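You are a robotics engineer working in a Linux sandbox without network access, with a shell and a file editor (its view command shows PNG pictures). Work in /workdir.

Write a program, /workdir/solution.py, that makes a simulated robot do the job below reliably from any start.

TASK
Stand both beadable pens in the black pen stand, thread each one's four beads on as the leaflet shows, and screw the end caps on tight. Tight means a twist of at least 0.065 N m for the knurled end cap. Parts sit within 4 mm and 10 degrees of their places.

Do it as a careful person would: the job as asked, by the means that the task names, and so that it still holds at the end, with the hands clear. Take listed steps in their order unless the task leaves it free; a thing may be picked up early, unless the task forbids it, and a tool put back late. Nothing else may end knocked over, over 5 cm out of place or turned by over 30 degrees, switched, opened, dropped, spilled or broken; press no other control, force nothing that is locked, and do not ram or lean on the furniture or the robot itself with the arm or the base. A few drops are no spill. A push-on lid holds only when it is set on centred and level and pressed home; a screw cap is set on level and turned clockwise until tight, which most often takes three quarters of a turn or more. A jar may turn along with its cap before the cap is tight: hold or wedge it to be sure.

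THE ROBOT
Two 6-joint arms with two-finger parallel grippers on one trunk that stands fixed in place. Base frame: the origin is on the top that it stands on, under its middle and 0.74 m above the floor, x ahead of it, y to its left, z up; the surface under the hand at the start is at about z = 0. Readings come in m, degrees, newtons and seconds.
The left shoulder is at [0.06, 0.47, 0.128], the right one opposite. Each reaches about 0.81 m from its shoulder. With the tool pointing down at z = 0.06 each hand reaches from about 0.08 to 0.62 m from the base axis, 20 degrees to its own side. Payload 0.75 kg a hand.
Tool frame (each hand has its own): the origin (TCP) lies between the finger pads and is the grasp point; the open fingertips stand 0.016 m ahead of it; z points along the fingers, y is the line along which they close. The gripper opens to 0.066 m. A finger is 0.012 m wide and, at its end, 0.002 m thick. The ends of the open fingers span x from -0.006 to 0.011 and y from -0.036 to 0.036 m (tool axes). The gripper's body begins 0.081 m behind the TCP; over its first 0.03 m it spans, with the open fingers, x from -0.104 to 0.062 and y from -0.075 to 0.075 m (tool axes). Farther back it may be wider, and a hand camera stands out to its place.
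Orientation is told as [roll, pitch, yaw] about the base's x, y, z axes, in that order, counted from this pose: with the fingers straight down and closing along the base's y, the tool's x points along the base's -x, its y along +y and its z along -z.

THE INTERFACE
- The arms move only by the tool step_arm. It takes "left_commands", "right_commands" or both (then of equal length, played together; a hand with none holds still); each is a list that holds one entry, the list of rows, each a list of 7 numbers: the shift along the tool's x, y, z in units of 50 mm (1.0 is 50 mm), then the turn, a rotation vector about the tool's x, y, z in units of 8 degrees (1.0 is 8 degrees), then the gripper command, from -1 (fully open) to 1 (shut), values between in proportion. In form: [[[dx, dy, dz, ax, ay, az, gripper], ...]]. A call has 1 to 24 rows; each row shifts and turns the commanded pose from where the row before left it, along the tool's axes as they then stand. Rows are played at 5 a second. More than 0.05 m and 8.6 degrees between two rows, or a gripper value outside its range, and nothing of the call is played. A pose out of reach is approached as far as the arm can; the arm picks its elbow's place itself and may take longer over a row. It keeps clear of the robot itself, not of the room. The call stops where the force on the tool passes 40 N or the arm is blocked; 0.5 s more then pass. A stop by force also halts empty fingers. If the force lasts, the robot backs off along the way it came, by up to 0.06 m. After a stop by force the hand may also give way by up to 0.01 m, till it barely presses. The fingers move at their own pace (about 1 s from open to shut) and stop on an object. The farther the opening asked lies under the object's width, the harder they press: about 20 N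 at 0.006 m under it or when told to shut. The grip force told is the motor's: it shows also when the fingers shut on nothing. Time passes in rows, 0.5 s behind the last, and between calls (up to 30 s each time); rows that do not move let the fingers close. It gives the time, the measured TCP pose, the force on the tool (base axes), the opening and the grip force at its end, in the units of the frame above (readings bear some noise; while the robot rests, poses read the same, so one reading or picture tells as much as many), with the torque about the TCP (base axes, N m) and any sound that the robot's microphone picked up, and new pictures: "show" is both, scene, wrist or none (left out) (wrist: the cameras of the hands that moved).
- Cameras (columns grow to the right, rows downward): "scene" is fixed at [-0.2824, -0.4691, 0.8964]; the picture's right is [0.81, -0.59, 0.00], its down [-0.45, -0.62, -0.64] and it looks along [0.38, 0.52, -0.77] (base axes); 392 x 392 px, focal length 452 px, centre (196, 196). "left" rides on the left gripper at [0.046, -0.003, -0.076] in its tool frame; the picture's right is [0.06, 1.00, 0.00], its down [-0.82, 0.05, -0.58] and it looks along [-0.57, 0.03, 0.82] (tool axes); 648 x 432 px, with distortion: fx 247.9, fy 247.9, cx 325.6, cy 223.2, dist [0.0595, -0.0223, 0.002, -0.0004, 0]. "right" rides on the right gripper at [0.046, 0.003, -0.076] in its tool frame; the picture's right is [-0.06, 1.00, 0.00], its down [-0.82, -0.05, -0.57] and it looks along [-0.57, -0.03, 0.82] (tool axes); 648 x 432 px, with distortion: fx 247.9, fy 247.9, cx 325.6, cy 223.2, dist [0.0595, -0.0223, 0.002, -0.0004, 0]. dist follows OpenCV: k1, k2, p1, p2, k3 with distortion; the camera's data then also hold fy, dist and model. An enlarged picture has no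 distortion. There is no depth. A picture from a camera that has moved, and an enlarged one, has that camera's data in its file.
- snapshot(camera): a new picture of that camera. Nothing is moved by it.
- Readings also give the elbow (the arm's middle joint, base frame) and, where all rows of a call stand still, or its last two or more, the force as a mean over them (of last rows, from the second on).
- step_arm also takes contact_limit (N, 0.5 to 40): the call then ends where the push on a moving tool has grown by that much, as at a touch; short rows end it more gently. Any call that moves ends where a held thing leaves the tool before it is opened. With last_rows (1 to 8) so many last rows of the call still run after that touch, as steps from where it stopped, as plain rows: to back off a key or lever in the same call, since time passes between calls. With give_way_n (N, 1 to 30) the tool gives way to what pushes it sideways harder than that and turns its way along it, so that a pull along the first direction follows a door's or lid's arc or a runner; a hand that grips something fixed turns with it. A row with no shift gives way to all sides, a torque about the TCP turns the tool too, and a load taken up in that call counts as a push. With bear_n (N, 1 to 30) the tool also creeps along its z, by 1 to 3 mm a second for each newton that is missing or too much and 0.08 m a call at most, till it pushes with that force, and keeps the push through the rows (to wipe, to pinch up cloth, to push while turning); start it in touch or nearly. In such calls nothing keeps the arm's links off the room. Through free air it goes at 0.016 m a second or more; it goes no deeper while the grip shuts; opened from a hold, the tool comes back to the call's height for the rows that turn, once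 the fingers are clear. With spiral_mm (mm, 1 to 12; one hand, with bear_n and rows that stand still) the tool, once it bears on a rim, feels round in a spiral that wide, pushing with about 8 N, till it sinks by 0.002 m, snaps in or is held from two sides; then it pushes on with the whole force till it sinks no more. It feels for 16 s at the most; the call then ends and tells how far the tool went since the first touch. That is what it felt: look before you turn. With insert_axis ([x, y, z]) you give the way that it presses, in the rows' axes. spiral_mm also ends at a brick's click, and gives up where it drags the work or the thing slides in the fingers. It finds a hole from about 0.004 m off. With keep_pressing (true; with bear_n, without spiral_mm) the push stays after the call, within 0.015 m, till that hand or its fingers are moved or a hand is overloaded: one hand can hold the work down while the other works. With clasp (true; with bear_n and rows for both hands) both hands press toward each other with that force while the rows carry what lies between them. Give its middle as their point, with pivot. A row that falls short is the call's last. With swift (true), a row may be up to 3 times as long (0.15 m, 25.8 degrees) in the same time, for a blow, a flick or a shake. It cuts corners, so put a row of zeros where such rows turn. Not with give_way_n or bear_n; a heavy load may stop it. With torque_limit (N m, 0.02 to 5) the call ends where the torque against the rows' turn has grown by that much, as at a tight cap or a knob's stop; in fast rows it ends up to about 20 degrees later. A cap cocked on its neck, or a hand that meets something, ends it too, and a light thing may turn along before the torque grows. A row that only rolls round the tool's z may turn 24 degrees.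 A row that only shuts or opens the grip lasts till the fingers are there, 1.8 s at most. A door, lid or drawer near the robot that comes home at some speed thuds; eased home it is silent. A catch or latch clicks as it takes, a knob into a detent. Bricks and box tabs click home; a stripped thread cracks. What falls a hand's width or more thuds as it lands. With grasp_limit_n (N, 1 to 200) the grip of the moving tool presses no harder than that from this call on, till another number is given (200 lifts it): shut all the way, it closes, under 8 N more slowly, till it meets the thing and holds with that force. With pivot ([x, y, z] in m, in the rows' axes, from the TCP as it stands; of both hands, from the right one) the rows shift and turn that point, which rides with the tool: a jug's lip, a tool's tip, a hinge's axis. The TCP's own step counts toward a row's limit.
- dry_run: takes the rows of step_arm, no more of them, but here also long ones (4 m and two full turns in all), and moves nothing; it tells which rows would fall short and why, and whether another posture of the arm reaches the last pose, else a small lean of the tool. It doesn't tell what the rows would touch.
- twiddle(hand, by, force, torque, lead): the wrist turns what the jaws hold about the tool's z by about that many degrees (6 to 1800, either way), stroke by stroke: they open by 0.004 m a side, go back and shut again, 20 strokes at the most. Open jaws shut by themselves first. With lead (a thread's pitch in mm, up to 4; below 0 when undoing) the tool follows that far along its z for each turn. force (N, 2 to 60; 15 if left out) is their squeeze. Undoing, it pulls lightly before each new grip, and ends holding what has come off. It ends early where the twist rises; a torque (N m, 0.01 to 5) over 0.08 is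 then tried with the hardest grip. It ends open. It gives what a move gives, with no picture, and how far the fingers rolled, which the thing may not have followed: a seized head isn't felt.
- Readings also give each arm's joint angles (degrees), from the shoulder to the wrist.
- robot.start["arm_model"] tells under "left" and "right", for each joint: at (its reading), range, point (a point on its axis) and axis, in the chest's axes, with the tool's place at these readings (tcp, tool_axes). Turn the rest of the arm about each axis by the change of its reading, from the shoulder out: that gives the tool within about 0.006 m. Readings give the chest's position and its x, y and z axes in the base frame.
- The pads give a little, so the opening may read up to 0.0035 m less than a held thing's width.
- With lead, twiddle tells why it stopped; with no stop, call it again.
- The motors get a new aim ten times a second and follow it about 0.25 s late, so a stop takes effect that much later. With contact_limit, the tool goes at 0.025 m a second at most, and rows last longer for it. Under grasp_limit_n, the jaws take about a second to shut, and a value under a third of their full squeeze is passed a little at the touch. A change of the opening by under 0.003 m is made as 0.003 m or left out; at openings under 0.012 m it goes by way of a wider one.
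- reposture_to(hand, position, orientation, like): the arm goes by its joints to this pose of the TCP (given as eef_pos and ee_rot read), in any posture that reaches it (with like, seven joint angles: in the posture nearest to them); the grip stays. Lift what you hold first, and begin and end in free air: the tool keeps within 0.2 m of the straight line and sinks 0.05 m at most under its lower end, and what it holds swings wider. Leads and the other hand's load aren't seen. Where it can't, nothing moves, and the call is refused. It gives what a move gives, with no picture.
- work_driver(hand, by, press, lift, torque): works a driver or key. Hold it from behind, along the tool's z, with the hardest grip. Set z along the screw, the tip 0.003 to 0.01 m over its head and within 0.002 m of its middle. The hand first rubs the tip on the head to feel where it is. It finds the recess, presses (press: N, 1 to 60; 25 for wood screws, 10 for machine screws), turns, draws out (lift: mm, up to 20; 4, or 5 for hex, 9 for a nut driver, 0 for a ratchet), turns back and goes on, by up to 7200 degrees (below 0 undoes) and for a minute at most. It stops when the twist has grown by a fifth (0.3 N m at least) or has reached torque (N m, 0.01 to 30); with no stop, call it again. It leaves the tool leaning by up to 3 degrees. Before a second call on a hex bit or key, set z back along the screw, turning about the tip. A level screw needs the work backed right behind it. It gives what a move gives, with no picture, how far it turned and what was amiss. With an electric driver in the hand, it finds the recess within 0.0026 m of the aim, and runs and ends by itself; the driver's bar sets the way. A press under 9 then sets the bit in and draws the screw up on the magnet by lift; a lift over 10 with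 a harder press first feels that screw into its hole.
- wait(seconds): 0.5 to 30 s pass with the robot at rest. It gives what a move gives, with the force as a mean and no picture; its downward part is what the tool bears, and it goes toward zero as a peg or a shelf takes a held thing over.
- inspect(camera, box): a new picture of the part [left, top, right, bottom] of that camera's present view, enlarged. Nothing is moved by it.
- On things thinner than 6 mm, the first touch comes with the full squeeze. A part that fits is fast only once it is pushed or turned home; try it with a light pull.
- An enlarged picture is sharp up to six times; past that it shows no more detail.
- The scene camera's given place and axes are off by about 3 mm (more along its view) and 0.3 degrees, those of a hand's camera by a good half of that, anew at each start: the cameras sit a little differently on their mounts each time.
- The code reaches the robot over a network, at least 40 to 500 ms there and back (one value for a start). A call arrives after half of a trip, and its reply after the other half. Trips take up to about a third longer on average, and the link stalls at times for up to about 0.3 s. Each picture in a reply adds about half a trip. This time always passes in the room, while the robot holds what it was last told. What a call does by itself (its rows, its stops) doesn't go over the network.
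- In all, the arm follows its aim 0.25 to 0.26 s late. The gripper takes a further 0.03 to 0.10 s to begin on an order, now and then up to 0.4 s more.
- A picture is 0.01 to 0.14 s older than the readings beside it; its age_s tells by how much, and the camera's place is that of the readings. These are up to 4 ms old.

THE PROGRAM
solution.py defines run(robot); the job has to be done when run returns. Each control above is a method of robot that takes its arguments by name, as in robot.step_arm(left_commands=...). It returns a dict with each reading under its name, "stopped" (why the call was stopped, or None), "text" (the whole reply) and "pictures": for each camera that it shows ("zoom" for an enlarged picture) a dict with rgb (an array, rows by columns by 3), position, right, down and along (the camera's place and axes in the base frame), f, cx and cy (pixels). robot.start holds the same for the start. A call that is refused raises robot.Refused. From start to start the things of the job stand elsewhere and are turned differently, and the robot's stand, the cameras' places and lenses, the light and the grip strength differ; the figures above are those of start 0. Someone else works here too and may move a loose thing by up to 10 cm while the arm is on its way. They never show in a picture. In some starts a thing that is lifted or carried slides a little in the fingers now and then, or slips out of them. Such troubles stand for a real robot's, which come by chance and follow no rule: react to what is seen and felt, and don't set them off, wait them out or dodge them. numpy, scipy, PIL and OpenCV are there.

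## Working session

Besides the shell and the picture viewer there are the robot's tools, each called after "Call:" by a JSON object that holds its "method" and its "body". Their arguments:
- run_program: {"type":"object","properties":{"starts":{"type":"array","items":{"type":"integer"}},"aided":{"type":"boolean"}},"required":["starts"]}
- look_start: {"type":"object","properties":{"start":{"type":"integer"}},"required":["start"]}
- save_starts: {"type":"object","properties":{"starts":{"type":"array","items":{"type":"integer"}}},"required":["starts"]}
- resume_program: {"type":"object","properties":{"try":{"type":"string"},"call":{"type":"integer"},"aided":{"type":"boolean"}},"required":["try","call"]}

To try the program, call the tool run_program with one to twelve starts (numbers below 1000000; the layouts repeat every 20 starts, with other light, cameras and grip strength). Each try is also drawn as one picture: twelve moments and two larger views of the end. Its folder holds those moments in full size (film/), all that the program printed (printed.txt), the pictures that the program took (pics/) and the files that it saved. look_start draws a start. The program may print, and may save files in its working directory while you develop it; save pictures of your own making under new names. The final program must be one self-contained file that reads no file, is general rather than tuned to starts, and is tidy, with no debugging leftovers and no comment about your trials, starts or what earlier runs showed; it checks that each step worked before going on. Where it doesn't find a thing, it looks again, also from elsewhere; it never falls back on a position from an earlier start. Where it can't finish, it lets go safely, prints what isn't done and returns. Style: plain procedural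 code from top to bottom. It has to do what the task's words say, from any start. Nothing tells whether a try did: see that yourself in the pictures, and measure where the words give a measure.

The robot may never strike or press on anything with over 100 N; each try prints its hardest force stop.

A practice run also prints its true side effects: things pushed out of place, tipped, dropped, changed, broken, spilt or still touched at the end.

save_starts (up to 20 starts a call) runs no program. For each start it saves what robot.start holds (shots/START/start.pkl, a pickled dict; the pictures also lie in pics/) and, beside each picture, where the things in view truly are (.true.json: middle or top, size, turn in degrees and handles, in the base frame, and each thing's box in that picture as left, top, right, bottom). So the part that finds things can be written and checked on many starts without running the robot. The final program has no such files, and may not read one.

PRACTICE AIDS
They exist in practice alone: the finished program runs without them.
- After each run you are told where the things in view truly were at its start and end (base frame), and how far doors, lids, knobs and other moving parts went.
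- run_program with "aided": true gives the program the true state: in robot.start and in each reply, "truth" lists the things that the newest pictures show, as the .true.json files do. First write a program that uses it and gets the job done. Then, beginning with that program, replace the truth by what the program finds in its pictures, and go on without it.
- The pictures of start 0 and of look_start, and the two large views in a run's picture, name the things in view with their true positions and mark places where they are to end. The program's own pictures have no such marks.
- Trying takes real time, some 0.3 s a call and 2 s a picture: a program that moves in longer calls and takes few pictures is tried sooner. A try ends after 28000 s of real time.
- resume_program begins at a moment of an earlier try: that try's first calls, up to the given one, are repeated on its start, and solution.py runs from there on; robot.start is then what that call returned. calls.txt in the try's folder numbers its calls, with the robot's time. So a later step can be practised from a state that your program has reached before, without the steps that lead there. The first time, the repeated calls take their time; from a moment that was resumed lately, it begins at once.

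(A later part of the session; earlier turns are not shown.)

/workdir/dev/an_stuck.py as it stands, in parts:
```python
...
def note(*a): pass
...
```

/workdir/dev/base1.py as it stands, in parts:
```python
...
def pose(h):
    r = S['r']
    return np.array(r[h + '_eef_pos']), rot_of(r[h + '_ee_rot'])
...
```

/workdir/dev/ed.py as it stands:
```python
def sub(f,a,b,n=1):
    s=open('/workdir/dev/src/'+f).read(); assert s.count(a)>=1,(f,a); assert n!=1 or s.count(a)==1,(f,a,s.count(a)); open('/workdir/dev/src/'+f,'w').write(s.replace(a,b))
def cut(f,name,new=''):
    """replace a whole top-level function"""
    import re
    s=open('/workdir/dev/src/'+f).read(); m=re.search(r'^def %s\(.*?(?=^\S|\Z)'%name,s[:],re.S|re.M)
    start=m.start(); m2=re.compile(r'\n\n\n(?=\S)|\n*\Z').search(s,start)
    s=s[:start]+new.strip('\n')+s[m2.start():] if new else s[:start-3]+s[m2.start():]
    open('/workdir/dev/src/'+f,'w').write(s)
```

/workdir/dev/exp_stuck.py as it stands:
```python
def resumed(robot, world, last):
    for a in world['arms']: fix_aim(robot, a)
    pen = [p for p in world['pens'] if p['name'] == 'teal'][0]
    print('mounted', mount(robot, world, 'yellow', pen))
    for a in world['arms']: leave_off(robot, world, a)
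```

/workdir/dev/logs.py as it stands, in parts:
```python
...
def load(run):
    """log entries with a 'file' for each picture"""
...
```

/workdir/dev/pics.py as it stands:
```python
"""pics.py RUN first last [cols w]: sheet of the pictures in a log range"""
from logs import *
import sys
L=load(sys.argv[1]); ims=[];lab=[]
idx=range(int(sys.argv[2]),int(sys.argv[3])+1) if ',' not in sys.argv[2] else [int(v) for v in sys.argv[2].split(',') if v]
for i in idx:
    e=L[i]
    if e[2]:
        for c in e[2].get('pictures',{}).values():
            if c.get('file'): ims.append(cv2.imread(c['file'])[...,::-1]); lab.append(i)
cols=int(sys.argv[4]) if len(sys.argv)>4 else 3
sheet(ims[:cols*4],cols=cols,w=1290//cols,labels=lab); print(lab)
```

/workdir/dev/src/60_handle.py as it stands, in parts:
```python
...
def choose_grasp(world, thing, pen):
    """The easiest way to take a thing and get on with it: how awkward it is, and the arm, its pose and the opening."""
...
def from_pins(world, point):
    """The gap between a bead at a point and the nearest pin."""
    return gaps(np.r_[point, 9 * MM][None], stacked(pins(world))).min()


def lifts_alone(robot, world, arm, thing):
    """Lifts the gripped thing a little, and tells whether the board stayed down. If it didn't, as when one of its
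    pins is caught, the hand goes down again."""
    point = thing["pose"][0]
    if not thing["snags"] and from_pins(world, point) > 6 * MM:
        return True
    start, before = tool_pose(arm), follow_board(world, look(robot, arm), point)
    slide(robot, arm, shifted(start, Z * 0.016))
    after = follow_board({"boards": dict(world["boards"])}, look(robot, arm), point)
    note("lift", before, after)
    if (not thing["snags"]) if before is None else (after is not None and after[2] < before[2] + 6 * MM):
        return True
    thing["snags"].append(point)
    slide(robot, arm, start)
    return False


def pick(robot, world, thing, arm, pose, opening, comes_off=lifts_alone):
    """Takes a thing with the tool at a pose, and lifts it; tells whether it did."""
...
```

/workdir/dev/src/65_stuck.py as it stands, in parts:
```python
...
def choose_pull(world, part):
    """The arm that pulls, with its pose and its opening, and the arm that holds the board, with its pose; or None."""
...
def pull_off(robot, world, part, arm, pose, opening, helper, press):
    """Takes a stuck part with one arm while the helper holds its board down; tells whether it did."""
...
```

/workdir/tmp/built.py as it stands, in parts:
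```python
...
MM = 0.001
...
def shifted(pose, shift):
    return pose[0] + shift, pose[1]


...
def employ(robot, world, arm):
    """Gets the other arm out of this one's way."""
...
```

```bash
cd /workdir/dev; python3 show.py 047_start1010 -,trim,way,spot,examine,sight | cut -c1-230 | head -120
```

```text
2 c0 t0 step resumed
12 c6 t360 board left moved (-0.6 2.0 -0.6) turned [-0.1  0.2 -0. ] share 0.99 score 1.00
13 c6 t360 examined yellow (191.3 102.5 13.8) t3/az-160 hole 1.00
14 c6 t360 grasp yellow cost 0.00 right (191.2 103.5 25.2) yaw95 p-10 open 32
44 c22 t390 closed yellow False w16.2 (3.3 0.2 10.9) lean-9 skew3
46 c23 t390 board left moved (-1.3 1.8 -0.8) turned [-0.3 -0.   1.6] share 0.61 score 1.00
49 c25 t391 board left moved (3.6 0.4 1.9) turned [-0.6 -0.1  2.3] share 0.77 score 1.00
50 c25 t391 lift (190.3 106.1 -0.6) (195.6 104.7 2.2)
54 c27 t393 load yellow (2.7 0.2 10.7) lean-9 skew1 w16.2
56 c27 t393 mount yellow right yaw60 p-9 holds True
59 t399 STOP step_arm stopped in row 11 (right hand): the held thing left the tool; the commanded pose is now the measured one
60 t400 STOP reposture_to stopped (right hand): the held thing left the tool; the commanded pose is now the measured one
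62 c30 t400 mount yellow right None holds False
64 c30 t400 LOST yellow (302.5 -92.3 186.5)
95 c48 t432 board left moved (0.4 -0.1 0.2) turned [-0. -0.  0.] share 0.06 score 1.00
96 c48 t432 examined gold (295.1 45.6 4.1) t0/az-10 hole 1.82
125 c63 t463 board right moved (-5.7 -3.8 0.8) turned [-0.2 -0.2  1.9] share 1.00 score 1.00
126 c63 t463 examined cap (120.1 -335.6 9.7) t92/az-89 hole -1.29
130 c65 t468 board right moved (-1.2 1.5 0.1) turned [-0.   0.1  0.1] share 1.00 score 0.26
144 c72 t476 board right moved (0.2 -0.7 0.5) turned [ 0.1 -0.2  0. ] share 0.96 score 0.67
178 c89 t497 board right moved (0.2 -1.1 -0.3) turned [-0.   0.  -0.1] share 1.00 score 1.00
179 c89 t497 examined white (118.9 -222.1 13.7) t0/az70 hole 1.00
189 c94 t504 board right moved (1.3 0.7 -0.6) turned [-0.1  0.1 -0. ] share 0.99 score 1.00
190 c94 t504 examined silver (133.2 -279.8 10.7) t0/az10 hole 1.90
197 c98 t513 board left moved (1.6 0.2 0.2) turned [ 0.1 -0.1 -0.1] share 0.02 score 0.07
205 c102 t523 board right moved (-1.0 1.2 -0.4) turned [-0.   0.1  0.1] share 1.00 score 0.25
223 c111 t532 board right moved (-0.5 -0.7 -0.4) turned [-0.3  0.1 -0. ] share 1.00 score 0.50
245 c122 t545 board right moved (0.4 0.5 1.1) turned [0.  0.2 0. ] share 1.00 score 0.30
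265 c132 t560 board left moved (-2.2 0.3 0.2) turned [-0.  -0.  -0.1] share 0.10 score 0.10
281 c142 t577 board left moved (-1.3 -0.4 2.9) turned [-0.3 -0.4 -0.1] share 0.51 score 1.00
282 c142 t577 examined cap (375.2 164.5 7.2) t88/az45 hole 1.53
288 c145 t589 board right moved (-0.9 0.1 0.4) turned [-0.2 -0.3 -0. ] share 0.97 score 0.78
312 c157 t600 board right moved (-0.5 0.3 -0.1) turned [-0.2 -0.3 -0.1] share 0.97 score 1.00
313 c157 t600 examined yellow (302.8 -182.8 7.8) t1/az145 hole 1.00
314 c157 t600 grasp yellow cost 0.00 right (300.0 -181.8 18.8) yaw160 p-0 open 32
336 c169 t619 closed yellow False w16.2 (3.6 -0.6 11.1) lean-4 skew-1
340 c171 t620 load yellow (2.9 -0.7 10.7) lean-4 skew-0 w16.2
342 c171 t620 mount yellow right yaw90 p-4 holds True
351 c178 t630 pen teal n=3 (259.2 -103.7 47.9) t1/az-151 share 0.13 moved (-0.9 0.4 0.0)
362 c185 t645 stand 0.00 0.76 (244.0 -68.4 -2.0)
364 c185 t645 mount yellow right yaw30 p-4 holds True
372 c191 t654 pen teal n=3 (259.7 -104.5 47.8) t3/az157 share 0.43 moved (0.8 1.0 -0.2)
375 c192 t654 load yellow (4.8 -0.2 11.2) lean-4 skew-0 w16.2
386 c197 t661 lower (-0.3 0.5 -1.1) None w16.2 F[0.1, -1.0, 1.2]
390 c198 t662 lower (0.3 0.7 1.1) None w16.2 F[0.0, 0.9, 0.7]
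394 c199 t663 lower (0.0 -0.2 -0.8) None w16.2 F[-1.0, 1.3, 3.3]
398 c200 t665 lower (-0.1 -0.2 -0.2) None w16.2 F[-0.9, 1.6, 2.1]
402 c202 t668 LOST yellow (258.3 -101.1 181.0)
426 c217 t691 board right moved (0.7 -1.1 0.5) turned [ 0.1 -0.2  0.1] share 0.95 score 0.74
448 c228 t707 board left moved (2.9 -0.0 0.8) turned [ 0.2 -0.1 -0.4] share 0.07 score 0.07
461 c235 t719 board right moved (0.5 0.4 0.2) turned [-0.2 -0.1  0. ] share 1.00 score 0.56
494 c253 t745 board right moved (0.2 0.7 -0.1) turned [ 0.   0.1 -0. ] share 0.85 score 0.22
518 c265 t758 board right moved (-0.6 -1.3 0.5) turned [ 0.1 -0.2 -0. ] share 0.94 score 0.79
539 c276 t772 board right moved (1.0 1.2 1.2) turned [0.  0.6 0.2] share 0.90 score 0.36
565 c289 t792 board left moved (-0.3 -1.3 -0.4) turned [-0.1 -0.2 -0.5] share 0.11 score 0.06
575 c294 t805 board right moved (-0.4 -1.2 -0.7) turned [-0.3  0.3 -0.2] share 1.00 score 0.41
597 c306 t826 board right moved (0.0 1.1 0.7) turned [-0.5  0.1 -0. ] share 0.99 score 0.74
619 c317 t843 board left moved (-0.7 -0.3 -1.4) turned [-0.2 -0.2 -0.4] share 0.10 score 0.05
629 c322 t852 board right moved (-0.6 -0.9 -0.3) turned [-0.3  0.1  0.1] share 0.99 score 0.50
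662 c340 t882 board right moved (-1.1 -0.0 -0.2) turned [ 0.   0.  -0.1] share 1.00 score 0.14
672 c345 t888 board right moved (1.7 1.1 0.2) turned [-0.5  0.1  0.1] share 1.00 score 0.76
692 c355 t900 board right moved (-0.6 1.0 -0.4) turned [-0.3  0.  -0.2] share 1.00 score 0.36
720 c369 t920 board left moved (1.8 -0.7 0.5) turned [ 0.2 -0.  -0.2] share 0.12 score 0.06
727 c373 t933 board right moved (-1.2 -0.1 0.1) turned [ 0.  -0.1  0.1] share 1.00 score 0.23
738 c379 t948 board left moved (-1.0 -0.0 0.0) turned [ 0.  -0.   0.1] share 0.12 score 0.10
748 c384 t957 board right moved (2.0 -2.4 -0.4) turned [-0.   0.2  0.1] share 1.00 score 0.43
758 c389 t967 board left moved (0.5 0.0 -0.1) turned [ 0.8  0.2 -0.8] share 0.32 score 0.14
766 c393 t976 board right moved (-0.0 0.9 -1.3) turned [-0.3 -0.9  0.5] share 0.93 score 0.38
782 c401 t986 board right moved (-0.5 -0.9 -0.2) turned [-0.1 -0.1 -0.4] share 1.00 score 0.24
808 c414 t1007 board left moved (0.3 0.0 0.3) turned [ 0.4 -0.  -0.4] share 0.26 score 0.13
828 c425 t1020 board left moved (-0.8 -0.2 1.6) turned [-0.4  0.3  0.3] share 0.24 score 1.00
829 c425 t1020 examined gold (295.4 43.3 3.4) t0/az-14 hole 1.96
844 c435 t1040 board left moved (1.8 -0.3 -0.2) turned [-0.   0.  -0.1] share 0.05 score 1.00
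845 c435 t1040 examined cap (369.7 162.8 7.7) t90/az45 hole -0.77
849 c437 t1046 board left moved (0.8 0.0 -0.1) turned [0. 0. 0.] share 0.18 score 0.15
865 c446 t1058 board left moved (-0.2 -0.1 0.4) turned [-0.8  0.1 -0.4] share 0.23 score 1.00
866 c446 t1058 examined gold (295.1 42.8 4.0) t0/az-59 hole 1.92
874 c451 t1073 board right moved (0.0 0.0 0.0) turned [0. 0. 0.] share 0.00 score 0.04
902 c466 t1095 board left moved (0.5 0.2 2.9) turned [ 0.3 -1.  -0.1] share 0.16 score 0.14
906 c468 t1101 board left moved (0.0 0.0 0.0) turned [0. 0. 0.] share 0.00 score 0.06
910 c470 t1105 board left moved (0.0 0.0 0.0) turned [0. 0. 0.] share 0.00 score 0.13
943 c488 t1137 board left moved (0.0 0.0 0.0) turned [0. 0. 0.] share 0.00 score 0.09
949 c491 t1141 board left moved (0.0 0.0 0.0) turned [0. 0. 0.] share 0.00 score 0.00
959 c496 t1151 board right moved (0.3 0.4 0.1) turned [-0.   0.1 -0.1] share 1.00 score 0.87
981 c507 t1166 board left moved (1.3 0.1 0.7) turned [ 0.3 -0.1 -0.5] share 0.12 score 0.09
989 c511 t1176 board right moved (-0.9 0.2 -0.5) turned [-0.  -0.3  0.2] share 0.91 score 0.56
1009 c521 t1188 board right moved (1.2 0.8 -0.1) turned [ 0.   0.1 -0.1] share 0.84 score 0.22
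1037 c536 t1205 board right moved (-0.0 -0.7 0.5) turned [-0.   0.1 -0. ] share 1.00 score 0.77
1058 c547 t1221 board right moved (-0.9 1.5 -0.5) turned [-0.4  0.  -0.2] share 1.00 score 0.35
1086 c561 t1242 board left moved (3.0 -0.4 1.4) turned [ 0.  -0.1 -0.1] share 0.11 score 0.05
1104 c570 t1256 board right moved (-0.3 -1.2 -0.1) turned [-0.1  0.   0.2] share 1.00 score 0.25
1116 c576 t1266 board left moved (0.9 -0.1 -1.1) turned [-0.  -0.2 -0. ] share 0.13 score 0.07
1128 c583 t1279 board right moved (1.5 -1.3 -0.4) turned [-0.2  0.2 -0. ] share 0.91 score 0.53
1142 c591 t1293 board left moved (1.2 -0.1 0.2) turned [-0.  0.  0.] share 0.01 score 0.08
1148 c594 t1300 board right moved (0.8 -0.1 -0.4) turned [ 0.1  0.1 -0.1] share 0.94 score 0.27
1156 c598 t1304 board right moved (0.0 0.6 0.3) turned [-0.1  0.1  0.1] share 1.00 score 0.17
1186 c613 t1323 board left moved (2.4 0.5 1.1) turned [ 0.1 -0.  -0.2] share 0.17 score 0.10
1194 c617 t1328 board left moved (-0.7 0.3 0.2) turned [ 0.  -0.   0.1] share 0.06 score 0.14
1200 c620 t1333 board right moved (0.0 0.0 0.0) turned [0. 0. 0.] share 0.00 score 0.03
1227 c634 t1352 board left moved (2.3 0.1 -0.4) turned [-0.1  0.2 -0.1] share 0.24 score 0.14
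1233 c637 t1360 board left moved (0.0 0.0 0.0) turned [0. 0. 0.] share 0.00 score 0.10
1237 c639 t1364 board left moved (0.0 0.0 0.0) turned [0. 0. 0.] share 0.00 score 0.12
1263 c652 t1378 board left moved (0.0 0.0 0.0) turned [0. 0. 0.] share 0.00 score 0.12
1269 c655 t1383 board left moved (0.0 0.0 0.0) turned [0. 0. 0.] share 0.00 score 0.00
cpu 209 pictures 418
```

View /workdir/runs/047_start1010/film.png

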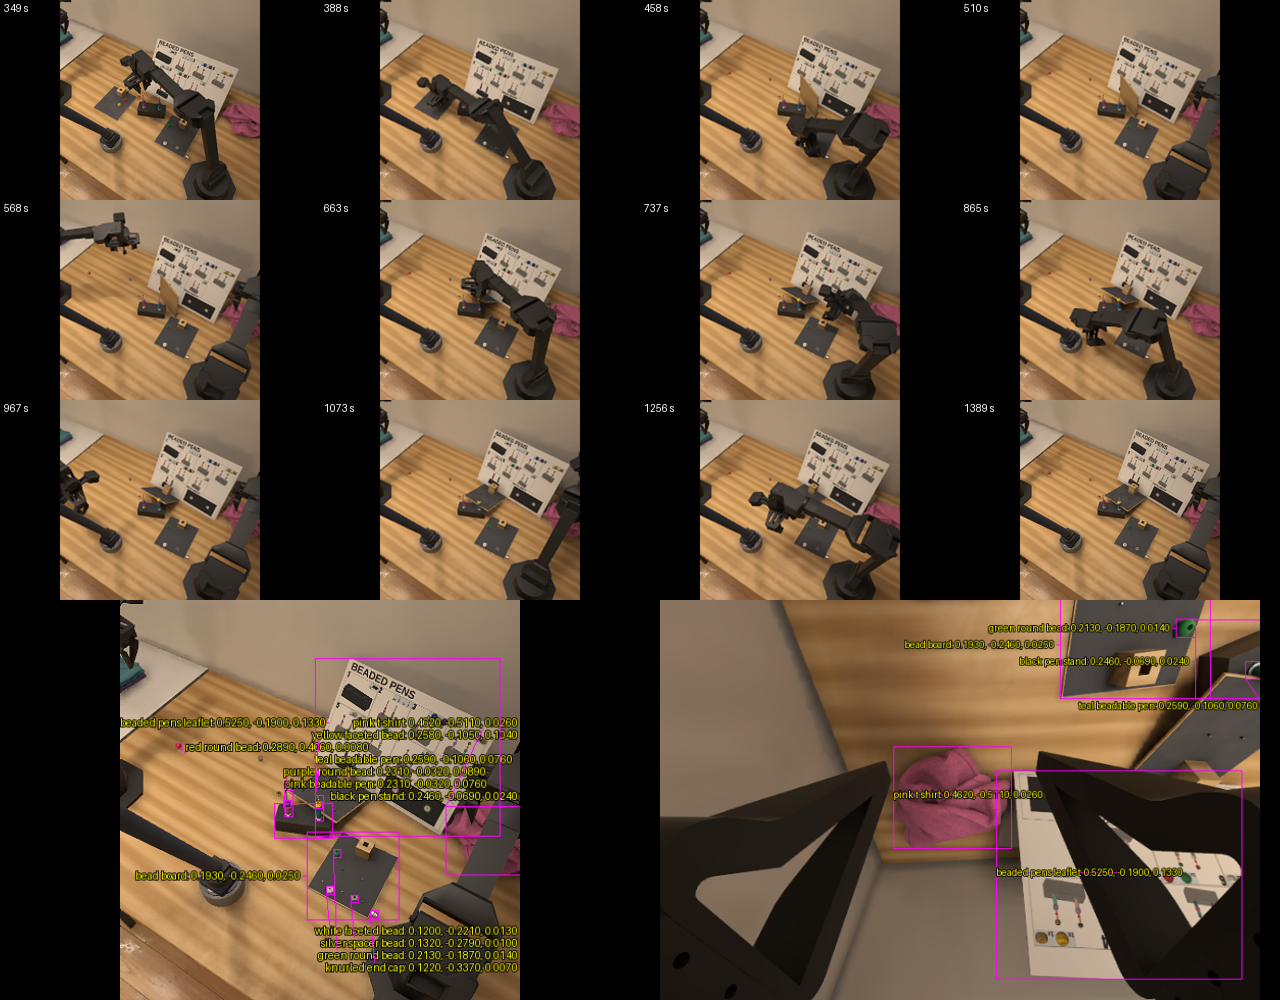

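```bash
cd /workdir/dev; cat > an_tmp.py <<'EOF'
from logs import *
import sys
L=load(sys.argv[1]); lo,hi=int(sys.argv[2]),int(sys.argv[3])
for i in range(lo,hi):
    e=L[i]
    if e[2]:
        r=e[2]
        s='%d %s'%(i,e[0])
        if 'right_eef_pos' in r: s+=' R %s F %s w %.4f | L %s F %s'%(r['right_eef_pos'],r['right_force'],r['right_grip_width'],r['left_eef_pos'],r['left_force'])
        for t in r.get('truth') or []:
            if 'yellow' in t['name'] or ('board' in t['name'] and t['centre'][1]>-0.1): s+='\n      %s %s yaw %.1f tilt %.1f ft %s'%(t['name'],t['centre'],t['yaw'],t['tilt'],t['foot_top_z'])
        print(s)
EOF
python3 an_tmp.py 047_start1010 40 58; grep -n "def follow_board" -A32 src/*.py; python3 pics.py 047_start1010 45 53 3
```

```text
41 step_arm R [0.193, 0.1036, 0.0293] F [1.1, 0.6, -0.2] w 0.0329 | L [0.2626, 0.4666, 0.3074] F [1.6, -0.1, 1.8]
      yellow faceted bead [0.193, 0.103, 0.013] yaw -157.0 tilt 3.0 ft [0.006, 0.021]
      bead board [0.2, 0.135, 0.025] yaw -90.0 tilt 0.0 ft [0.0, 0.05]
43 step_arm R [0.1933, 0.1037, 0.0291] F [0.0, 0.5, 2.1] w 0.0162 | L [0.2625, 0.4666, 0.3072] F [1.0, -0.4, 2.3]
      yellow faceted bead [0.193, 0.103, 0.013] yaw -155.0 tilt 3.0 ft [0.006, 0.021]
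      bead board [0.199, 0.136, 0.025] yaw -88.0 tilt 0.0 ft [0.0, 0.05]
45 inspect
      yellow faceted bead [0.193, 0.103, 0.013] yaw -155.0 tilt 3.0 ft [0.006, 0.021]
      bead board [0.199, 0.136, 0.025] yaw -88.0 tilt 0.0 ft [0.0, 0.05]
47 step_arm R [0.1931, 0.1019, 0.0374] F [0.1, 0.5, -3.1] w 0.0162 | L [0.2623, 0.4667, 0.3071] F [0.9, -0.6, 1.8]
      yellow faceted bead [0.192, 0.101, 0.022] yaw -154.0 tilt 2.0 ft [0.014, 0.029]
      bead board [0.198, 0.135, 0.032] yaw -86.0 tilt 3.0 ft [0.002, 0.062]
48 inspect
      yellow faceted bead [0.192, 0.101, 0.022] yaw -154.0 tilt 2.0 ft [0.015, 0.029]
      bead board [0.198, 0.135, 0.032] yaw -86.0 tilt 3.0 ft [0.002, 0.063]
51 step_arm R [0.1927, 0.1005, 0.0623] F [-0.6, -0.3, -2.9] w 0.0162 | L [0.2623, 0.4667, 0.3069] F [-0.1, -0.3, 1.0]
      yellow faceted bead [0.192, 0.1, 0.047] yaw -153.0 tilt 2.0 ft [0.039, 0.054]
      bead board [0.197, 0.134, 0.056] yaw -85.0 tilt 5.0 ft [0.023, 0.089]
52 inspect
      yellow faceted bead [0.192, 0.1, 0.047] yaw -153.0 tilt 2.0 ft [0.04, 0.055]
      bead board [0.197, 0.134, 0.056] yaw -85.0 tilt 5.0 ft [0.023, 0.089]
src/40_calibrate.py:39:def follow_board(world, view, point, extent=0.0):
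src/40_calibrate.py-40-    """Sets the pose of the board by a point anew, if the view shows it about where it was or within an extent of that.
src/40_calibrate.py-41-    Gives where the view shows the mat's spot under the point, or None."""
src/40_calibrate.py-42-    name, board = min(world["boards"].items(), key=lambda item: norm(item[1][0] - point))
src/40_calibrate.py-43-    guess, score = board, 1
src/40_calibrate.py-44-    if extent:
src/40_calibrate.py-45-        guess, score = find_rectangle([view], MAT_SIZE, 6 * MM, board[0], (extent, extent), rad(np.arange(-30, 31, 3)))
src/40_calibrate.py-46-    pose, share, _ = fit([view], MAT, guess if score > 0.35 else board, [4 * MM] * 3 + [0.02] * 3, 8 * MM)
src/40_calibrate.py-47-    note("board", name, board, pose, share, score)
src/40_calibrate.py-48-    if share < 0.6:
src/40_calibrate.py-49-        return None
src/40_calibrate.py-50-    world["boards"][name] = level_pose(*pose[0][:2], 0, turn_of(pose[1])[2])
src/40_calibrate.py-51-    return spread(pose, spread(inverse(board), point * [1, 1, 0]))
src/40_calibrate.py-52-
src/40_calibrate.py-53-
src/40_calibrate.py-54-def solve_calibration(world):
src/40_calibrate.py-55-    """Sets the arms' errors and the boards' places so that all sightings agree."""
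src/40_calibrate.py-56-    arms, boards, doubt = world["arms"], world["boards"], np.tile(ARM_DOUBT, 2)
src/40_calibrate.py-57-    for _ in range(4):
src/40_calibrate.py-58-        errors = np.concatenate([arm["errors"] for arm in arms])
src/40_calibrate.py-59-        rows, misses = [np.eye(30, 30 + 3 * len(boards)) / doubt[:, None]], [errors / doubt]
src/40_calibrate.py-60-        for sighting in world["sightings"]:
src/40_calibrate.py-61-            arm, name = sighting["view"]["arm"], sighting["board"]
src/40_calibrate.py-62-            tool, pivots, axes = links(arm, sighting["view"]["q"])
src/40_calibrate.py-63-            seen = compose(compose(tool, arm["camera"]), sighting["pose"])
src/40_calibrate.py-64-            axes = np.vstack([axes, np.eye(3), tool[1].T])
src/40_calibrate.py-65-            sweeps = np.cross(axes, seen[0] - np.vstack([pivots, [pivots[0]] * 3, [tool[0]] * 3]))
src/40_calibrate.py-66-            row, first = np.zeros((6, rows[0].shape[1])), 15 * (arm is arms[1])
src/40_calibrate.py-67-            row[:, first:first + 15] = np.insert(np.c_[sweeps, axes], 6, np.eye(3, 6), 0).T
src/40_calibrate.py-68-            row[[0, 1, 5], 30 + 3 * list(boards).index(name) + np.arange(3)] = -1
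src/40_calibrate.py-69-            miss = sighting["weight"] @ change_between(boards[name], seen)
src/40_calibrate.py-70-            trust = (1 + miss @ miss / 16) ** -0.25
src/40_calibrate.py-71-            rows.append(trust * sighting["weight"] @ row)
[45, 48, 52]
```

```bash
cd /workdir/dev; cat > an_lift.py <<'EOF'
from logs import *
import sys,glob,os
for d in sorted(glob.glob('/workdir/runs/04[0-7]_*')+glob.glob('/workdir/runs/039_*')):
    run=os.path.basename(d)
    try: L=load(run)
    except Exception as ex: continue
    for i,e in enumerate(L):
        if e[0]=='note' and e[1][0]=='lift':
            steps=[x[2] for x in L[:i] if x[2] and 'left_eef_pos' in x[2]][-2:]
            rise=max(steps[1][n+'_eef_pos'][2]-steps[0][n+'_eef_pos'][2] for n in('left','right'))
            shares=[x[1][4] for x in L[:i] if x[0]=='note' and x[1][0]=='board'][-2:]
            name=[x[1][1] for x in L[:i] if x[0]=='note' and x[1][0]=='closed'][-1]
            b,a=e[1][1:]
            tz=[max([t['centre'][2] for t in s.get('truth') or [] if 'board' in t['name']],default=0) for s in steps]
            print(run,i,name,'rise %.1f'%(rise*1000),'seen',None if a is None or b is None else np.round((a-b)*1000,1),np.round(shares,2),'true %.0f'%((tz[1]-tz[0])*1000))
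EOF
python3 an_lift.py | head -60
cat > an_tmp2.py <<'EOF'
import json,glob,numpy as np
PINS = [(-60, -52), (-60, 0), (-60, 52), (-10, -26), (-10, 26)]
for s in range(20):
    T={}
    for f in glob.glob('/workdir/shots/%d/pics/*.true.json'%s):
        d=json.load(open(f)); d=d if isinstance(d,list) else d.get('things',d)
        for t in d: T[t['name']+str(np.round(t['centre'],2))]=t
    boards=[t for t in T.values() if 'board' in t['name']]
    for t in T.values():
        if 'bead' in t['name'] and 'board' not in t['name'] and 'pen' not in t['name'] or 'cap' in t['name']:
            for b in boards:
                for p in PINS:
                    dd=np.hypot(*(np.array(t['centre'][:2])-b['centre'][:2]-np.array(p)/1000))*1000
                    if dd<15: print(s,t['name'],'%.1f'%dd,'tilt',t['tilt'])
EOF
python3 an_tmp2.py | head -40
```

```text
039_start1002 386 purple rise 14.3 seen [-0.6 -1.8  0.2] [0.95 0.95] true 0
039_start1003 387 purple rise 15.9 seen [-0.   0.1 -0.1] [0.82 0.84] true 0
039_start1003 1155 cap rise 16.0 seen [ 0.2 -1.2  0.2] [0.85 0.84] true 0
039_start1004 300 blue rise 11.3 seen [ 0.8 -1.2  0.6] [1. 1.] true 0
039_start1005 601 silver rise 15.4 seen [-1.5 -1.3  0.2] [0.97 0.95] true 0
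039_start1006 767 white rise 16.9 seen [ 1.2 -1.3  1.2] [1.   0.97] true 0
039_start1006 913 red rise 16.0 seen [-2.9  0.7 -0. ] [1. 1.] true 0
039_start1007 950 red rise 16.6 seen [0.5 0.  0.4] [1. 1.] true 0
039_start1007 1276 cap rise 15.5 seen [-0.4 -0.4  0.2] [1. 1.] true 0
039_start1009 312 blue rise 14.4 seen [-1.9  0.3  0.7] [1. 1.] true 0
039_start1010 435 yellow rise 11.4 seen None [0.95 0.3 ] true 8
039_start1010 492 yellow rise 13.9 seen None [0.94 0.1 ] true 10
039_start1010 549 yellow rise 14.1 seen None [0.92 0.57] true 13
039_start1010 610 yellow rise 14.0 seen None [1.   0.16] true 11
039_start1011 412 purple rise 13.4 seen [-0.4 -0.6 -0. ] [0.99 0.97] true 0
039_start1011 935 red rise 18.5 seen [ 0.1 -0.4 -0.1] [0.85 0.85] true 0
039_start1011 1011 cap rise 16.5 seen [-0.  -0.8  0.2] [0.96 0.98] true 0
039_start1011 1242 cap rise 16.5 seen [-0.8  0.  -0.4] [0.67 0.94] true 0
041_start1013 965 cap rise 15.4 seen [ 0.1 -0.4  0. ] [1. 1.] true 0
041_start1013 1185 cap rise 17.0 seen [ 0.9 -1.5 -0.3] [0.86 0.81] true 0
041_start1014 1225 cap rise 18.3 seen [-2.3  2.4  0.4] [1.   0.97] true 0
041_start1017 290 blue rise 16.6 seen [-1.9 -0.1  0.2] [1.   0.98] true 0
041_start1017 600 silver rise 16.0 seen [-1.5 -2.6 -0.1] [0.89 0.95] true 0
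041_start1018 564 yellow rise 16.3 seen [-0.5  1.8  0.8] [1. 1.] true 0
041_start1019 756 green rise 16.8 seen [-0.2 -0.6  0.5] [0.91 0.9 ] true 0
041_start1019 830 red rise 15.4 seen [ 0.1 -0.2  0.2] [0.97 0.97] true 0
041_start1022 372 purple rise 15.2 seen [ 0.  -0.8  0.1] [0.92 0.85] true 0
041_start1023 375 purple rise 15.9 seen [-0.7  0.5  0.1] [0.84 0.84] true 0
041_start1023 1149 cap rise 16.4 seen [-0.9 -0.6  0.2] [0.94 0.94] true 0
042_start1006 752 white rise 16.3 seen [-0.4 -0.2 -0. ] [1.   0.97] true 0
042_start1006 908 red rise 17.7 seen [-0.3  0.6 -0.1] [0.96 0.99] true 0
042_start1024 309 blue rise 15.3 seen None [0.6 1. ] true 0
042_start1025 716 silver rise 17.1 seen [0.1 0.2 0.3] [0.94 0.91] true 0
042_start1026 862 white rise 16.8 seen [-0.9  0.8  0.5] [0.98 0.93] true 0
042_start1026 1126 red rise 16.8 seen [-1.8 -0.3  0.2] [0.99 1.  ] true 0
042_start1027 1069 red rise 16.7 seen [0.3 0.3 0.1] [1. 1.] true 0
042_start1027 1404 cap rise 15.6 seen [ 0.5  1.3 -0.1] [1. 1.] true 0
042_start1028 801 green rise 15.2 seen [-0.8 -2.4  0.3] [1. 1.] true 0
042_start1029 298 blue rise 15.7 seen [ 1.5 -1.2  0.4] [1.   0.97] true 0
042_start1031 387 purple rise 16.3 seen [-0.7 -1.   0.3] [1. 1.] true 0
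042_start1031 871 green rise 16.6 seen [ 0.4  0.8 -0.1] [1. 1.] true 0
042_start1031 945 red rise 17.2 seen [-0.7  0.4  0.1] [0.85 0.87] true 0
042_start1031 1024 cap rise 15.3 seen [-1.9 -1.6  0.6] [1. 1.] true 0
042_start1031 1244 cap rise 16.0 seen [-2.  -0.4 -1.1] [0.67 0.95] true 0
043_start1033 921 cap rise 15.5 seen [ 1.4 -0.7 -0.1] [1. 1.] true 0
043_start1034 936 cap rise 16.7 seen [ 0.1  0.9 -0.1] [1. 1.] true 0
043_start1036 1019 cap rise 16.2 seen [2.2 0.8 0.3] [1. 1.] true 0
043_start1037 633 silver rise 17.8 seen [0.1 0.6 0.1] [0.94 0.97] true 0
043_start1038 581 yellow rise 14.9 seen [-1.7  0.3 -0. ] [1.   0.97] true 0
043_start1039 763 green rise 18.0 seen [ 0.4 -0.8  0.7] [1.   0.92] true 0
043_start1039 840 red rise 16.1 seen [-0.1  0.1 -0.3] [0.96 0.96] true 0
043_start1042 398 purple rise 17.7 seen [-0.5  1.7  0.2] [0.91 0.95] true 0
043_start1043 389 purple rise 16.0 seen [1.  0.3 0. ] [0.8  0.83] true 0
043_start1043 1246 cap rise 17.1 seen [-0.2 -1.1  0. ] [0.84 0.82] true 0
043_start1044 363 blue rise 13.1 seen [1.8 1.2 0.1] [0.92 0.89] true 0
043_start1045 610 silver rise 16.6 seen [ 0.2 -0.   0.6] [1. 1.] true 0
047_start1010 50 yellow rise 8.3 seen [ 5.3 -1.4  2.8] [0.61 0.77] true 7
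2 purple round bead 0.0 tilt 0
3 purple round bead 10.4 tilt 0
3 knurled end cap 8.5 tilt 0
5 silver spacer bead 13.4 tilt 0
6 white faceted bead 14.1 tilt 0
7 knurled end cap 9.4 tilt 0
8 green round bead 1.0 tilt 0
11 purple round bead 10.8 tilt 0
11 knurled end cap 0.0 tilt 0
17 silver spacer bead 9.2 tilt 0
19 red round bead 14.3 tilt 0
19 green round bead 12.6 tilt 0
```

```bash
cd /workdir/dev; cat > /tmp/e.py <<'EOF'
from ed import *
sub('src/60_handle.py','shifted(start, Z * 0.016))','shifted(start, Z * 0.022))')
sub('src/60_handle.py','after[2] < before[2] + 6 * MM','after[2] < before[2] + 2.5 * MM')
cut('src/65_stuck.py','take','''def seems_stuck(world, thing):
    """Whether a thing by a pin has taken the board along, or is a large bead that is neither on the pin nor off it."""
    gap = from_pins(world, thing["pose"][0])
    return gap < 0 if thing["snags"] else thing["form"] in ("round", "faceted") and -7 * MM < gap < -2.5 * MM


def take(robot, world, thing, pen):
    """Takes a thing in the easiest way; gives the arm that holds it, or None."""
    pull = seems_stuck(world, thing) and choose_pull(world, thing)
    choice = pull or choose_grasp(world, thing, pen)[1]
    note("grasp", thing["name"], 0, choice and (choice[0]["name"], *choice[1:3]))
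    if not choice:
        return None
    arm, pose, opening, *_ = choice
    if pull:
        taken = pull_off(robot, world, thing, *pull)
    else:
        taken = pick(robot, world, thing, employ(robot, world, arm), pose, opening)
    if not taken:
        thing["failures"].append((arm["name"], pose[1]))
    return arm if taken else None
''')
EOF
PYTHONPATH=. python3 /tmp/e.py; tail -30 src/65_stuck.py; python3 resume.py 039_start1010 404 exp_stuck.py
```

```text
    fix_aim(robot, employ(robot, world, helper))
    set_opening(robot, helper, 0.0)
    if travel(robot, world, helper, drawn_back(press)):
        return False
    for depth in range(-8, 30, 4):
        if slide(robot, helper, shifted(press, -Z * depth * MM)) or push_on(helper) > PRESS:
            break
    note("press", depth, push_on(helper))
    arm["parked"] = False
    taken = push_on(helper) > PRESS / 2 and pick(robot, world, part, arm, pose, opening, pulls_free)
    slide(robot, helper, drawn_back(press))
    employ(robot, world, arm)
    return taken


def take(robot, world, thing, pen):
    """Takes a thing in the easiest way; gives the arm that holds it, or None."""
    stuck = thing["snags"] and from_pins(world, thing["pose"][0]) < 0
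    choice = choose_pull(world, thing) if stuck else choose_grasp(world, thing, pen)[1]
    note("grasp", thing["name"], 0, choice and (choice[0]["name"], *choice[1:3]))
    if not choice:
        return None
    arm, pose, opening, *_ = choice
    if stuck:
        taken = pull_off(robot, world, thing, *choice)
    else:
        taken = pick(robot, world, thing, employ(robot, world, arm), pose, opening)
    if not taken:
        thing["failures"].append((arm["name"], pose[1]))
    return arm if taken else None
resume try 039_start1010 call 208 ('step', 'yellow', 'teal') 349.0Traceback (most recent call last):
  File "/tmp/e.py", line 2, in <module>
    sub('src/60_handle.py','shifted(start, Z * 0.016))','shifted(start, Z * 0.022))')
    ~~~^^^^^^^^^^^^^^^^^^^^^^^^^^^^^^^^^^^^^^^^^^^^^^^^^^^^^^^^^^^^^^^^^^^^^^^^^^^^^^
  File "/workdir/dev/ed.py", line 2, in sub
    s=open('/workdir/dev/src/'+f).read(); assert s.count(a)>=1,(f,a); assert n!=1 or s.count(a)==1,(f,a,s.count(a)); open('/workdir/dev/src/'+f,'w').write(s.replace(a,b))
      ~~~~^^^^^^^^^^^^^^^^^^^^^^^
FileNotFoundError: [Errno 2] No such file or directory: '/workdir/dev/src/src/60_handle.py'
```

```bash
cd /workdir/dev; sed -i "s#'src/#'#" /tmp/e.py; PYTHONPATH=. python3 /tmp/e.py; tail -24 src/65_stuck.py; python3 resume.py 039_start1010 404 exp_stuck.py
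```

```text
    return taken


def seems_stuck(world, thing):
    """Whether a thing by a pin has taken the board along, or is a large bead that is neither on the pin nor off it."""
    gap = from_pins(world, thing["pose"][0])
    return gap < 0 if thing["snags"] else thing["form"] in ("round", "faceted") and -7 * MM < gap < -2.5 * MM


def take(robot, world, thing, pen):
    """Takes a thing in the easiest way; gives the arm that holds it, or None."""
    pull = seems_stuck(world, thing) and choose_pull(world, thing)
    choice = pull or choose_grasp(world, thing, pen)[1]
    note("grasp", thing["name"], 0, choice and (choice[0]["name"], *choice[1:3]))
    if not choice:
        return None
    arm, pose, opening, *_ = choice
    if pull:
        taken = pull_off(robot, world, thing, *pull)
    else:
        taken = pick(robot, world, thing, employ(robot, world, arm), pose, opening)
    if not taken:
        thing["failures"].append((arm["name"], pose[1]))
    return arm if taken else None
resume try 039_start1010 call 208 ('step', 'yellow', 'teal') 349.0
```

Call:
{"method": "resume_program", "body": {"try": "039_start1010", "call": 208, "aided": true}}

```text
start 1010: the program ran to its end; ended at 672 s after 193 calls; force stops 0; side effects: none; picture: runs/048_start1010/film.png
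truly, at the start (base frame, m): black pen stand middle [0.246, -0.069, 0.024], turned 112.0 degrees; pink beadable pen middle [0.258, 0.135, 0.078], turned -90.0 degrees; purple round bead middle [0.303, -0.279, 0.008], turned 24.0 degrees; white faceted bead middle [0.127, -0.218, 0.013], turned 93.0 degrees; red round bead middle [0.234, 0.094, 0.014], turned 177.0 degrees; teal beadable pen middle [0.258, -0.245, 0.078], turned -90.0 degrees; blue round bead middle [0.173, 0.045, 0.008], turned -6.0 degrees; yellow faceted bead middle [0.193, 0.103, 0.013], turned -158.0 degrees; silver spacer bead middle [0.138, -0.277, 0.01], turned 1.0 degrees; green round bead middle [0.221, -0.187, 0.014], turned 179.0 degrees; knurled end cap middle [0.122, -0.337, 0.007], turned 179.0 degrees; pink t-shirt middle [0.462, -0.511, 0.026], its own corners (two of the hem, then the upper outer ends) [[0.48, -0.518, 0.001], [0.446, -0.46, 0.001], [0.424, -0.424, 0.005], [0.529, -0.584, 0.001]], the middle of its top edge [0.461, -0.396, 0.001], 24% lying open; beaded pens leaflet middle [0.443, -0.163, 0.133], turned -90.0 degrees; bead board middle [0.2, -0.245, 0.025], turned -90.0 degrees; folded teal t-shirt middle [0.397, 0.828, 0.031], turned -90.0 degrees; folded purple t-shirt middle [0.404, 0.829, 0.01], turned -91.0 degrees
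truly, at the end (base frame, m): black pen stand middle [0.246, -0.069, 0.024], turned 112.0 degrees; pink beadable pen middle [0.231, -0.032, 0.076], turned -158.0 degrees; purple round bead middle [0.231, -0.032, 0.089], turned -97.0 degrees; gold spacer bead middle [0.299, 0.045, 0.004], turned -72.0 degrees; white faceted bead middle [0.126, -0.218, 0.013], turned 93.0 degrees; red round bead middle [0.234, 0.084, 0.014], turned 178.0 degrees; teal beadable pen middle [0.261, -0.106, 0.076], turned -68.0 degrees; blue round bead middle [0.261, -0.106, 0.089], turned -35.0 degrees; yellow faceted bead middle [0.261, -0.106, 0.104], turned 120.0 degrees; silver spacer bead middle [0.137, -0.277, 0.01], turned 1.0 degrees; green round bead middle [0.22, -0.187, 0.014], turned 179.0 degrees; knurled end cap middle [0.289, 0.112, 0.013], turned -169.0 degrees; knurled end cap middle [0.122, -0.337, 0.007], turned 179.0 degrees; pink t-shirt middle [0.462, -0.511, 0.026], its own corners (two of the hem, then the upper outer ends) [[0.48, -0.518, 0.001], [0.446, -0.46, 0.001], [0.424, -0.424, 0.005], [0.529, -0.584, 0.001]], the middle of its top edge [0.461, -0.396, 0.001], 24% lying open; bead board middle [0.199, -0.245, 0.025], turned -90.0 degrees; beaded pens leaflet middle [0.443, -0.163, 0.133], turned -90.0 degrees
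mounted True
```

```bash
cd /workdir/dev; python3 show.py 048_start1010 -,trim,way,spot,examine,sight | cut -c1-200 | grep -v "^ *\[" | head -70
```

```text
2 c0 t0 step resumed
12 c6 t360 board left moved (-0.6 2.0 -0.6) turned [-0.1  0.2  0. ] share 0.99 score 1.00
13 c6 t360 examined yellow (191.3 102.5 13.9) t3/az-160 hole 1.00
14 c6 t360 pull 2.2650803265134636 ('right', (array([0.19, 0.1 , 0.02]), array([[ 0.64,  0.75,  0.17],
15 c6 t360 grasp yellow cost 0.00 right (187.6 98.4 22.8) yaw-131 p15 open 32
27 c16 t381 press 12 27.6
46 c27 t400 closed yellow False w16.7 (3.3 -1.9 10.9) lean13 skew-3
50 c30 t410 pulled None [-0.   -0.01  0.01] -18.9 0.0159
66 c42 t438 board left moved (-1.4 -7.7 -0.2) turned [0.1 0.  1.3] share 0.93 score 0.80
106 c64 t466 board left moved (1.5 -1.3 -0.2) turned [ 0.2  0.1 -0.1] share 0.98 score 1.00
107 c64 t466 examined gold (296.6 43.2 3.9) t0/az-8 hole 1.92
117 c70 t479 board right moved (0.3 -1.4 0.1) turned [-0.5  0.3  0. ] share 1.00 score 1.00
118 c70 t479 examined white (126.1 -216.8 14.0) t0/az32 hole 1.00
128 c75 t485 board right moved (0.1 0.8 -0.4) turned [-0.3 -0.  -0. ] share 0.99 score 1.00
129 c75 t485 examined silver (137.1 -274.7 9.9) t0/az49 hole 1.90
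141 c82 t497 board right moved (-0.6 -2.2 1.1) turned [0.  0.  0.1] share 1.00 score 1.00
142 c82 t497 examined cap (119.9 -335.6 9.9) t91/az-90 hole -1.26
148 c85 t505 board left moved (-1.3 1.3 -0.2) turned [0.1 0.  0.1] share 0.93 score 0.78
174 c98 t517 board left moved (-0.2 -0.2 -0.5) turned [-0.1 -0.  -0. ] share 0.90 score 1.00
175 c98 t517 examined yellow (190.4 93.3 14.0) t0/az169 hole 1.00
176 c98 t517 pull 4.199662374002997 ('right', (array([0.19, 0.09, 0.02]), array([[ 0.68,  0.71,  0.18],
177 c98 t517 grasp yellow cost 0.00 right (186.5 89.4 22.8) yaw-135 p15 open 32
189 c108 t540 press 12 27.8
210 c123 t576 board left moved (1.5 -2.9 -0.3) turned [ 0.1 -0.  -0.6] share 0.94 score 0.78
248 c143 t605 board left moved (0.1 -0.3 -0.2) turned [ 0.  0. -0.] share 0.94 score 0.78
274 c156 t618 board left moved (-0.6 0.3 -0.5) turned [-0.1 -0.  -0. ] share 0.92 score 1.00
275 c156 t618 examined yellow (196.2 86.5 13.8) t0/az136 hole 1.00
276 c156 t618 grasp yellow cost 0.00 right (195.9 87.5 25.2) yaw106 p-10 open 32
300 c169 t642 closed yellow False w16.5 (5.5 1.6 13.7) lean-11 skew0
302 c170 t642 board left moved (0.7 0.7 -0.3) turned [-0.2  0.3  0.2] share 0.90 score 1.00
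305 c172 t644 board left moved (-0.2 1.8 -0.8) turned [-0.5  0.   0. ] share 0.89 score 1.00
306 c172 t644 lift (197.7 89.4 -0.2) (196.6 90.5 -0.5)
310 c174 t646 load yellow (4.4 0.0 13.2) lean-11 skew-0 w16.5
312 c174 t646 mount yellow right yaw60 p-11 holds True
321 c181 t655 pen teal n=3 (260.5 -104.7 47.9) t1/az88 share 0.59 moved (0.4 -0.7 -0.0)
324 c182 t655 load yellow (5.4 0.3 13.8) lean-11 skew-0 w16.5
329 c184 t659 lower (-0.1 -0.2 -1.4) None w16.5 F[1.1, 2.0, 0.4]
333 c185 t660 lower (-0.7 0.3 0.1) None w16.5 F[1.7, 2.0, 1.0]
337 c186 t661 lower (0.5 0.1 -0.8) None w16.5 F[0.3, 2.2, 1.2]
341 c187 t662 lower (-0.7 0.1 -1.5) None w16.5 F[0.8, 1.0, 0.4]
345 c189 t665 LOST yellow (262.6 -102.5 182.2)
cpu 37 pictures 75
```

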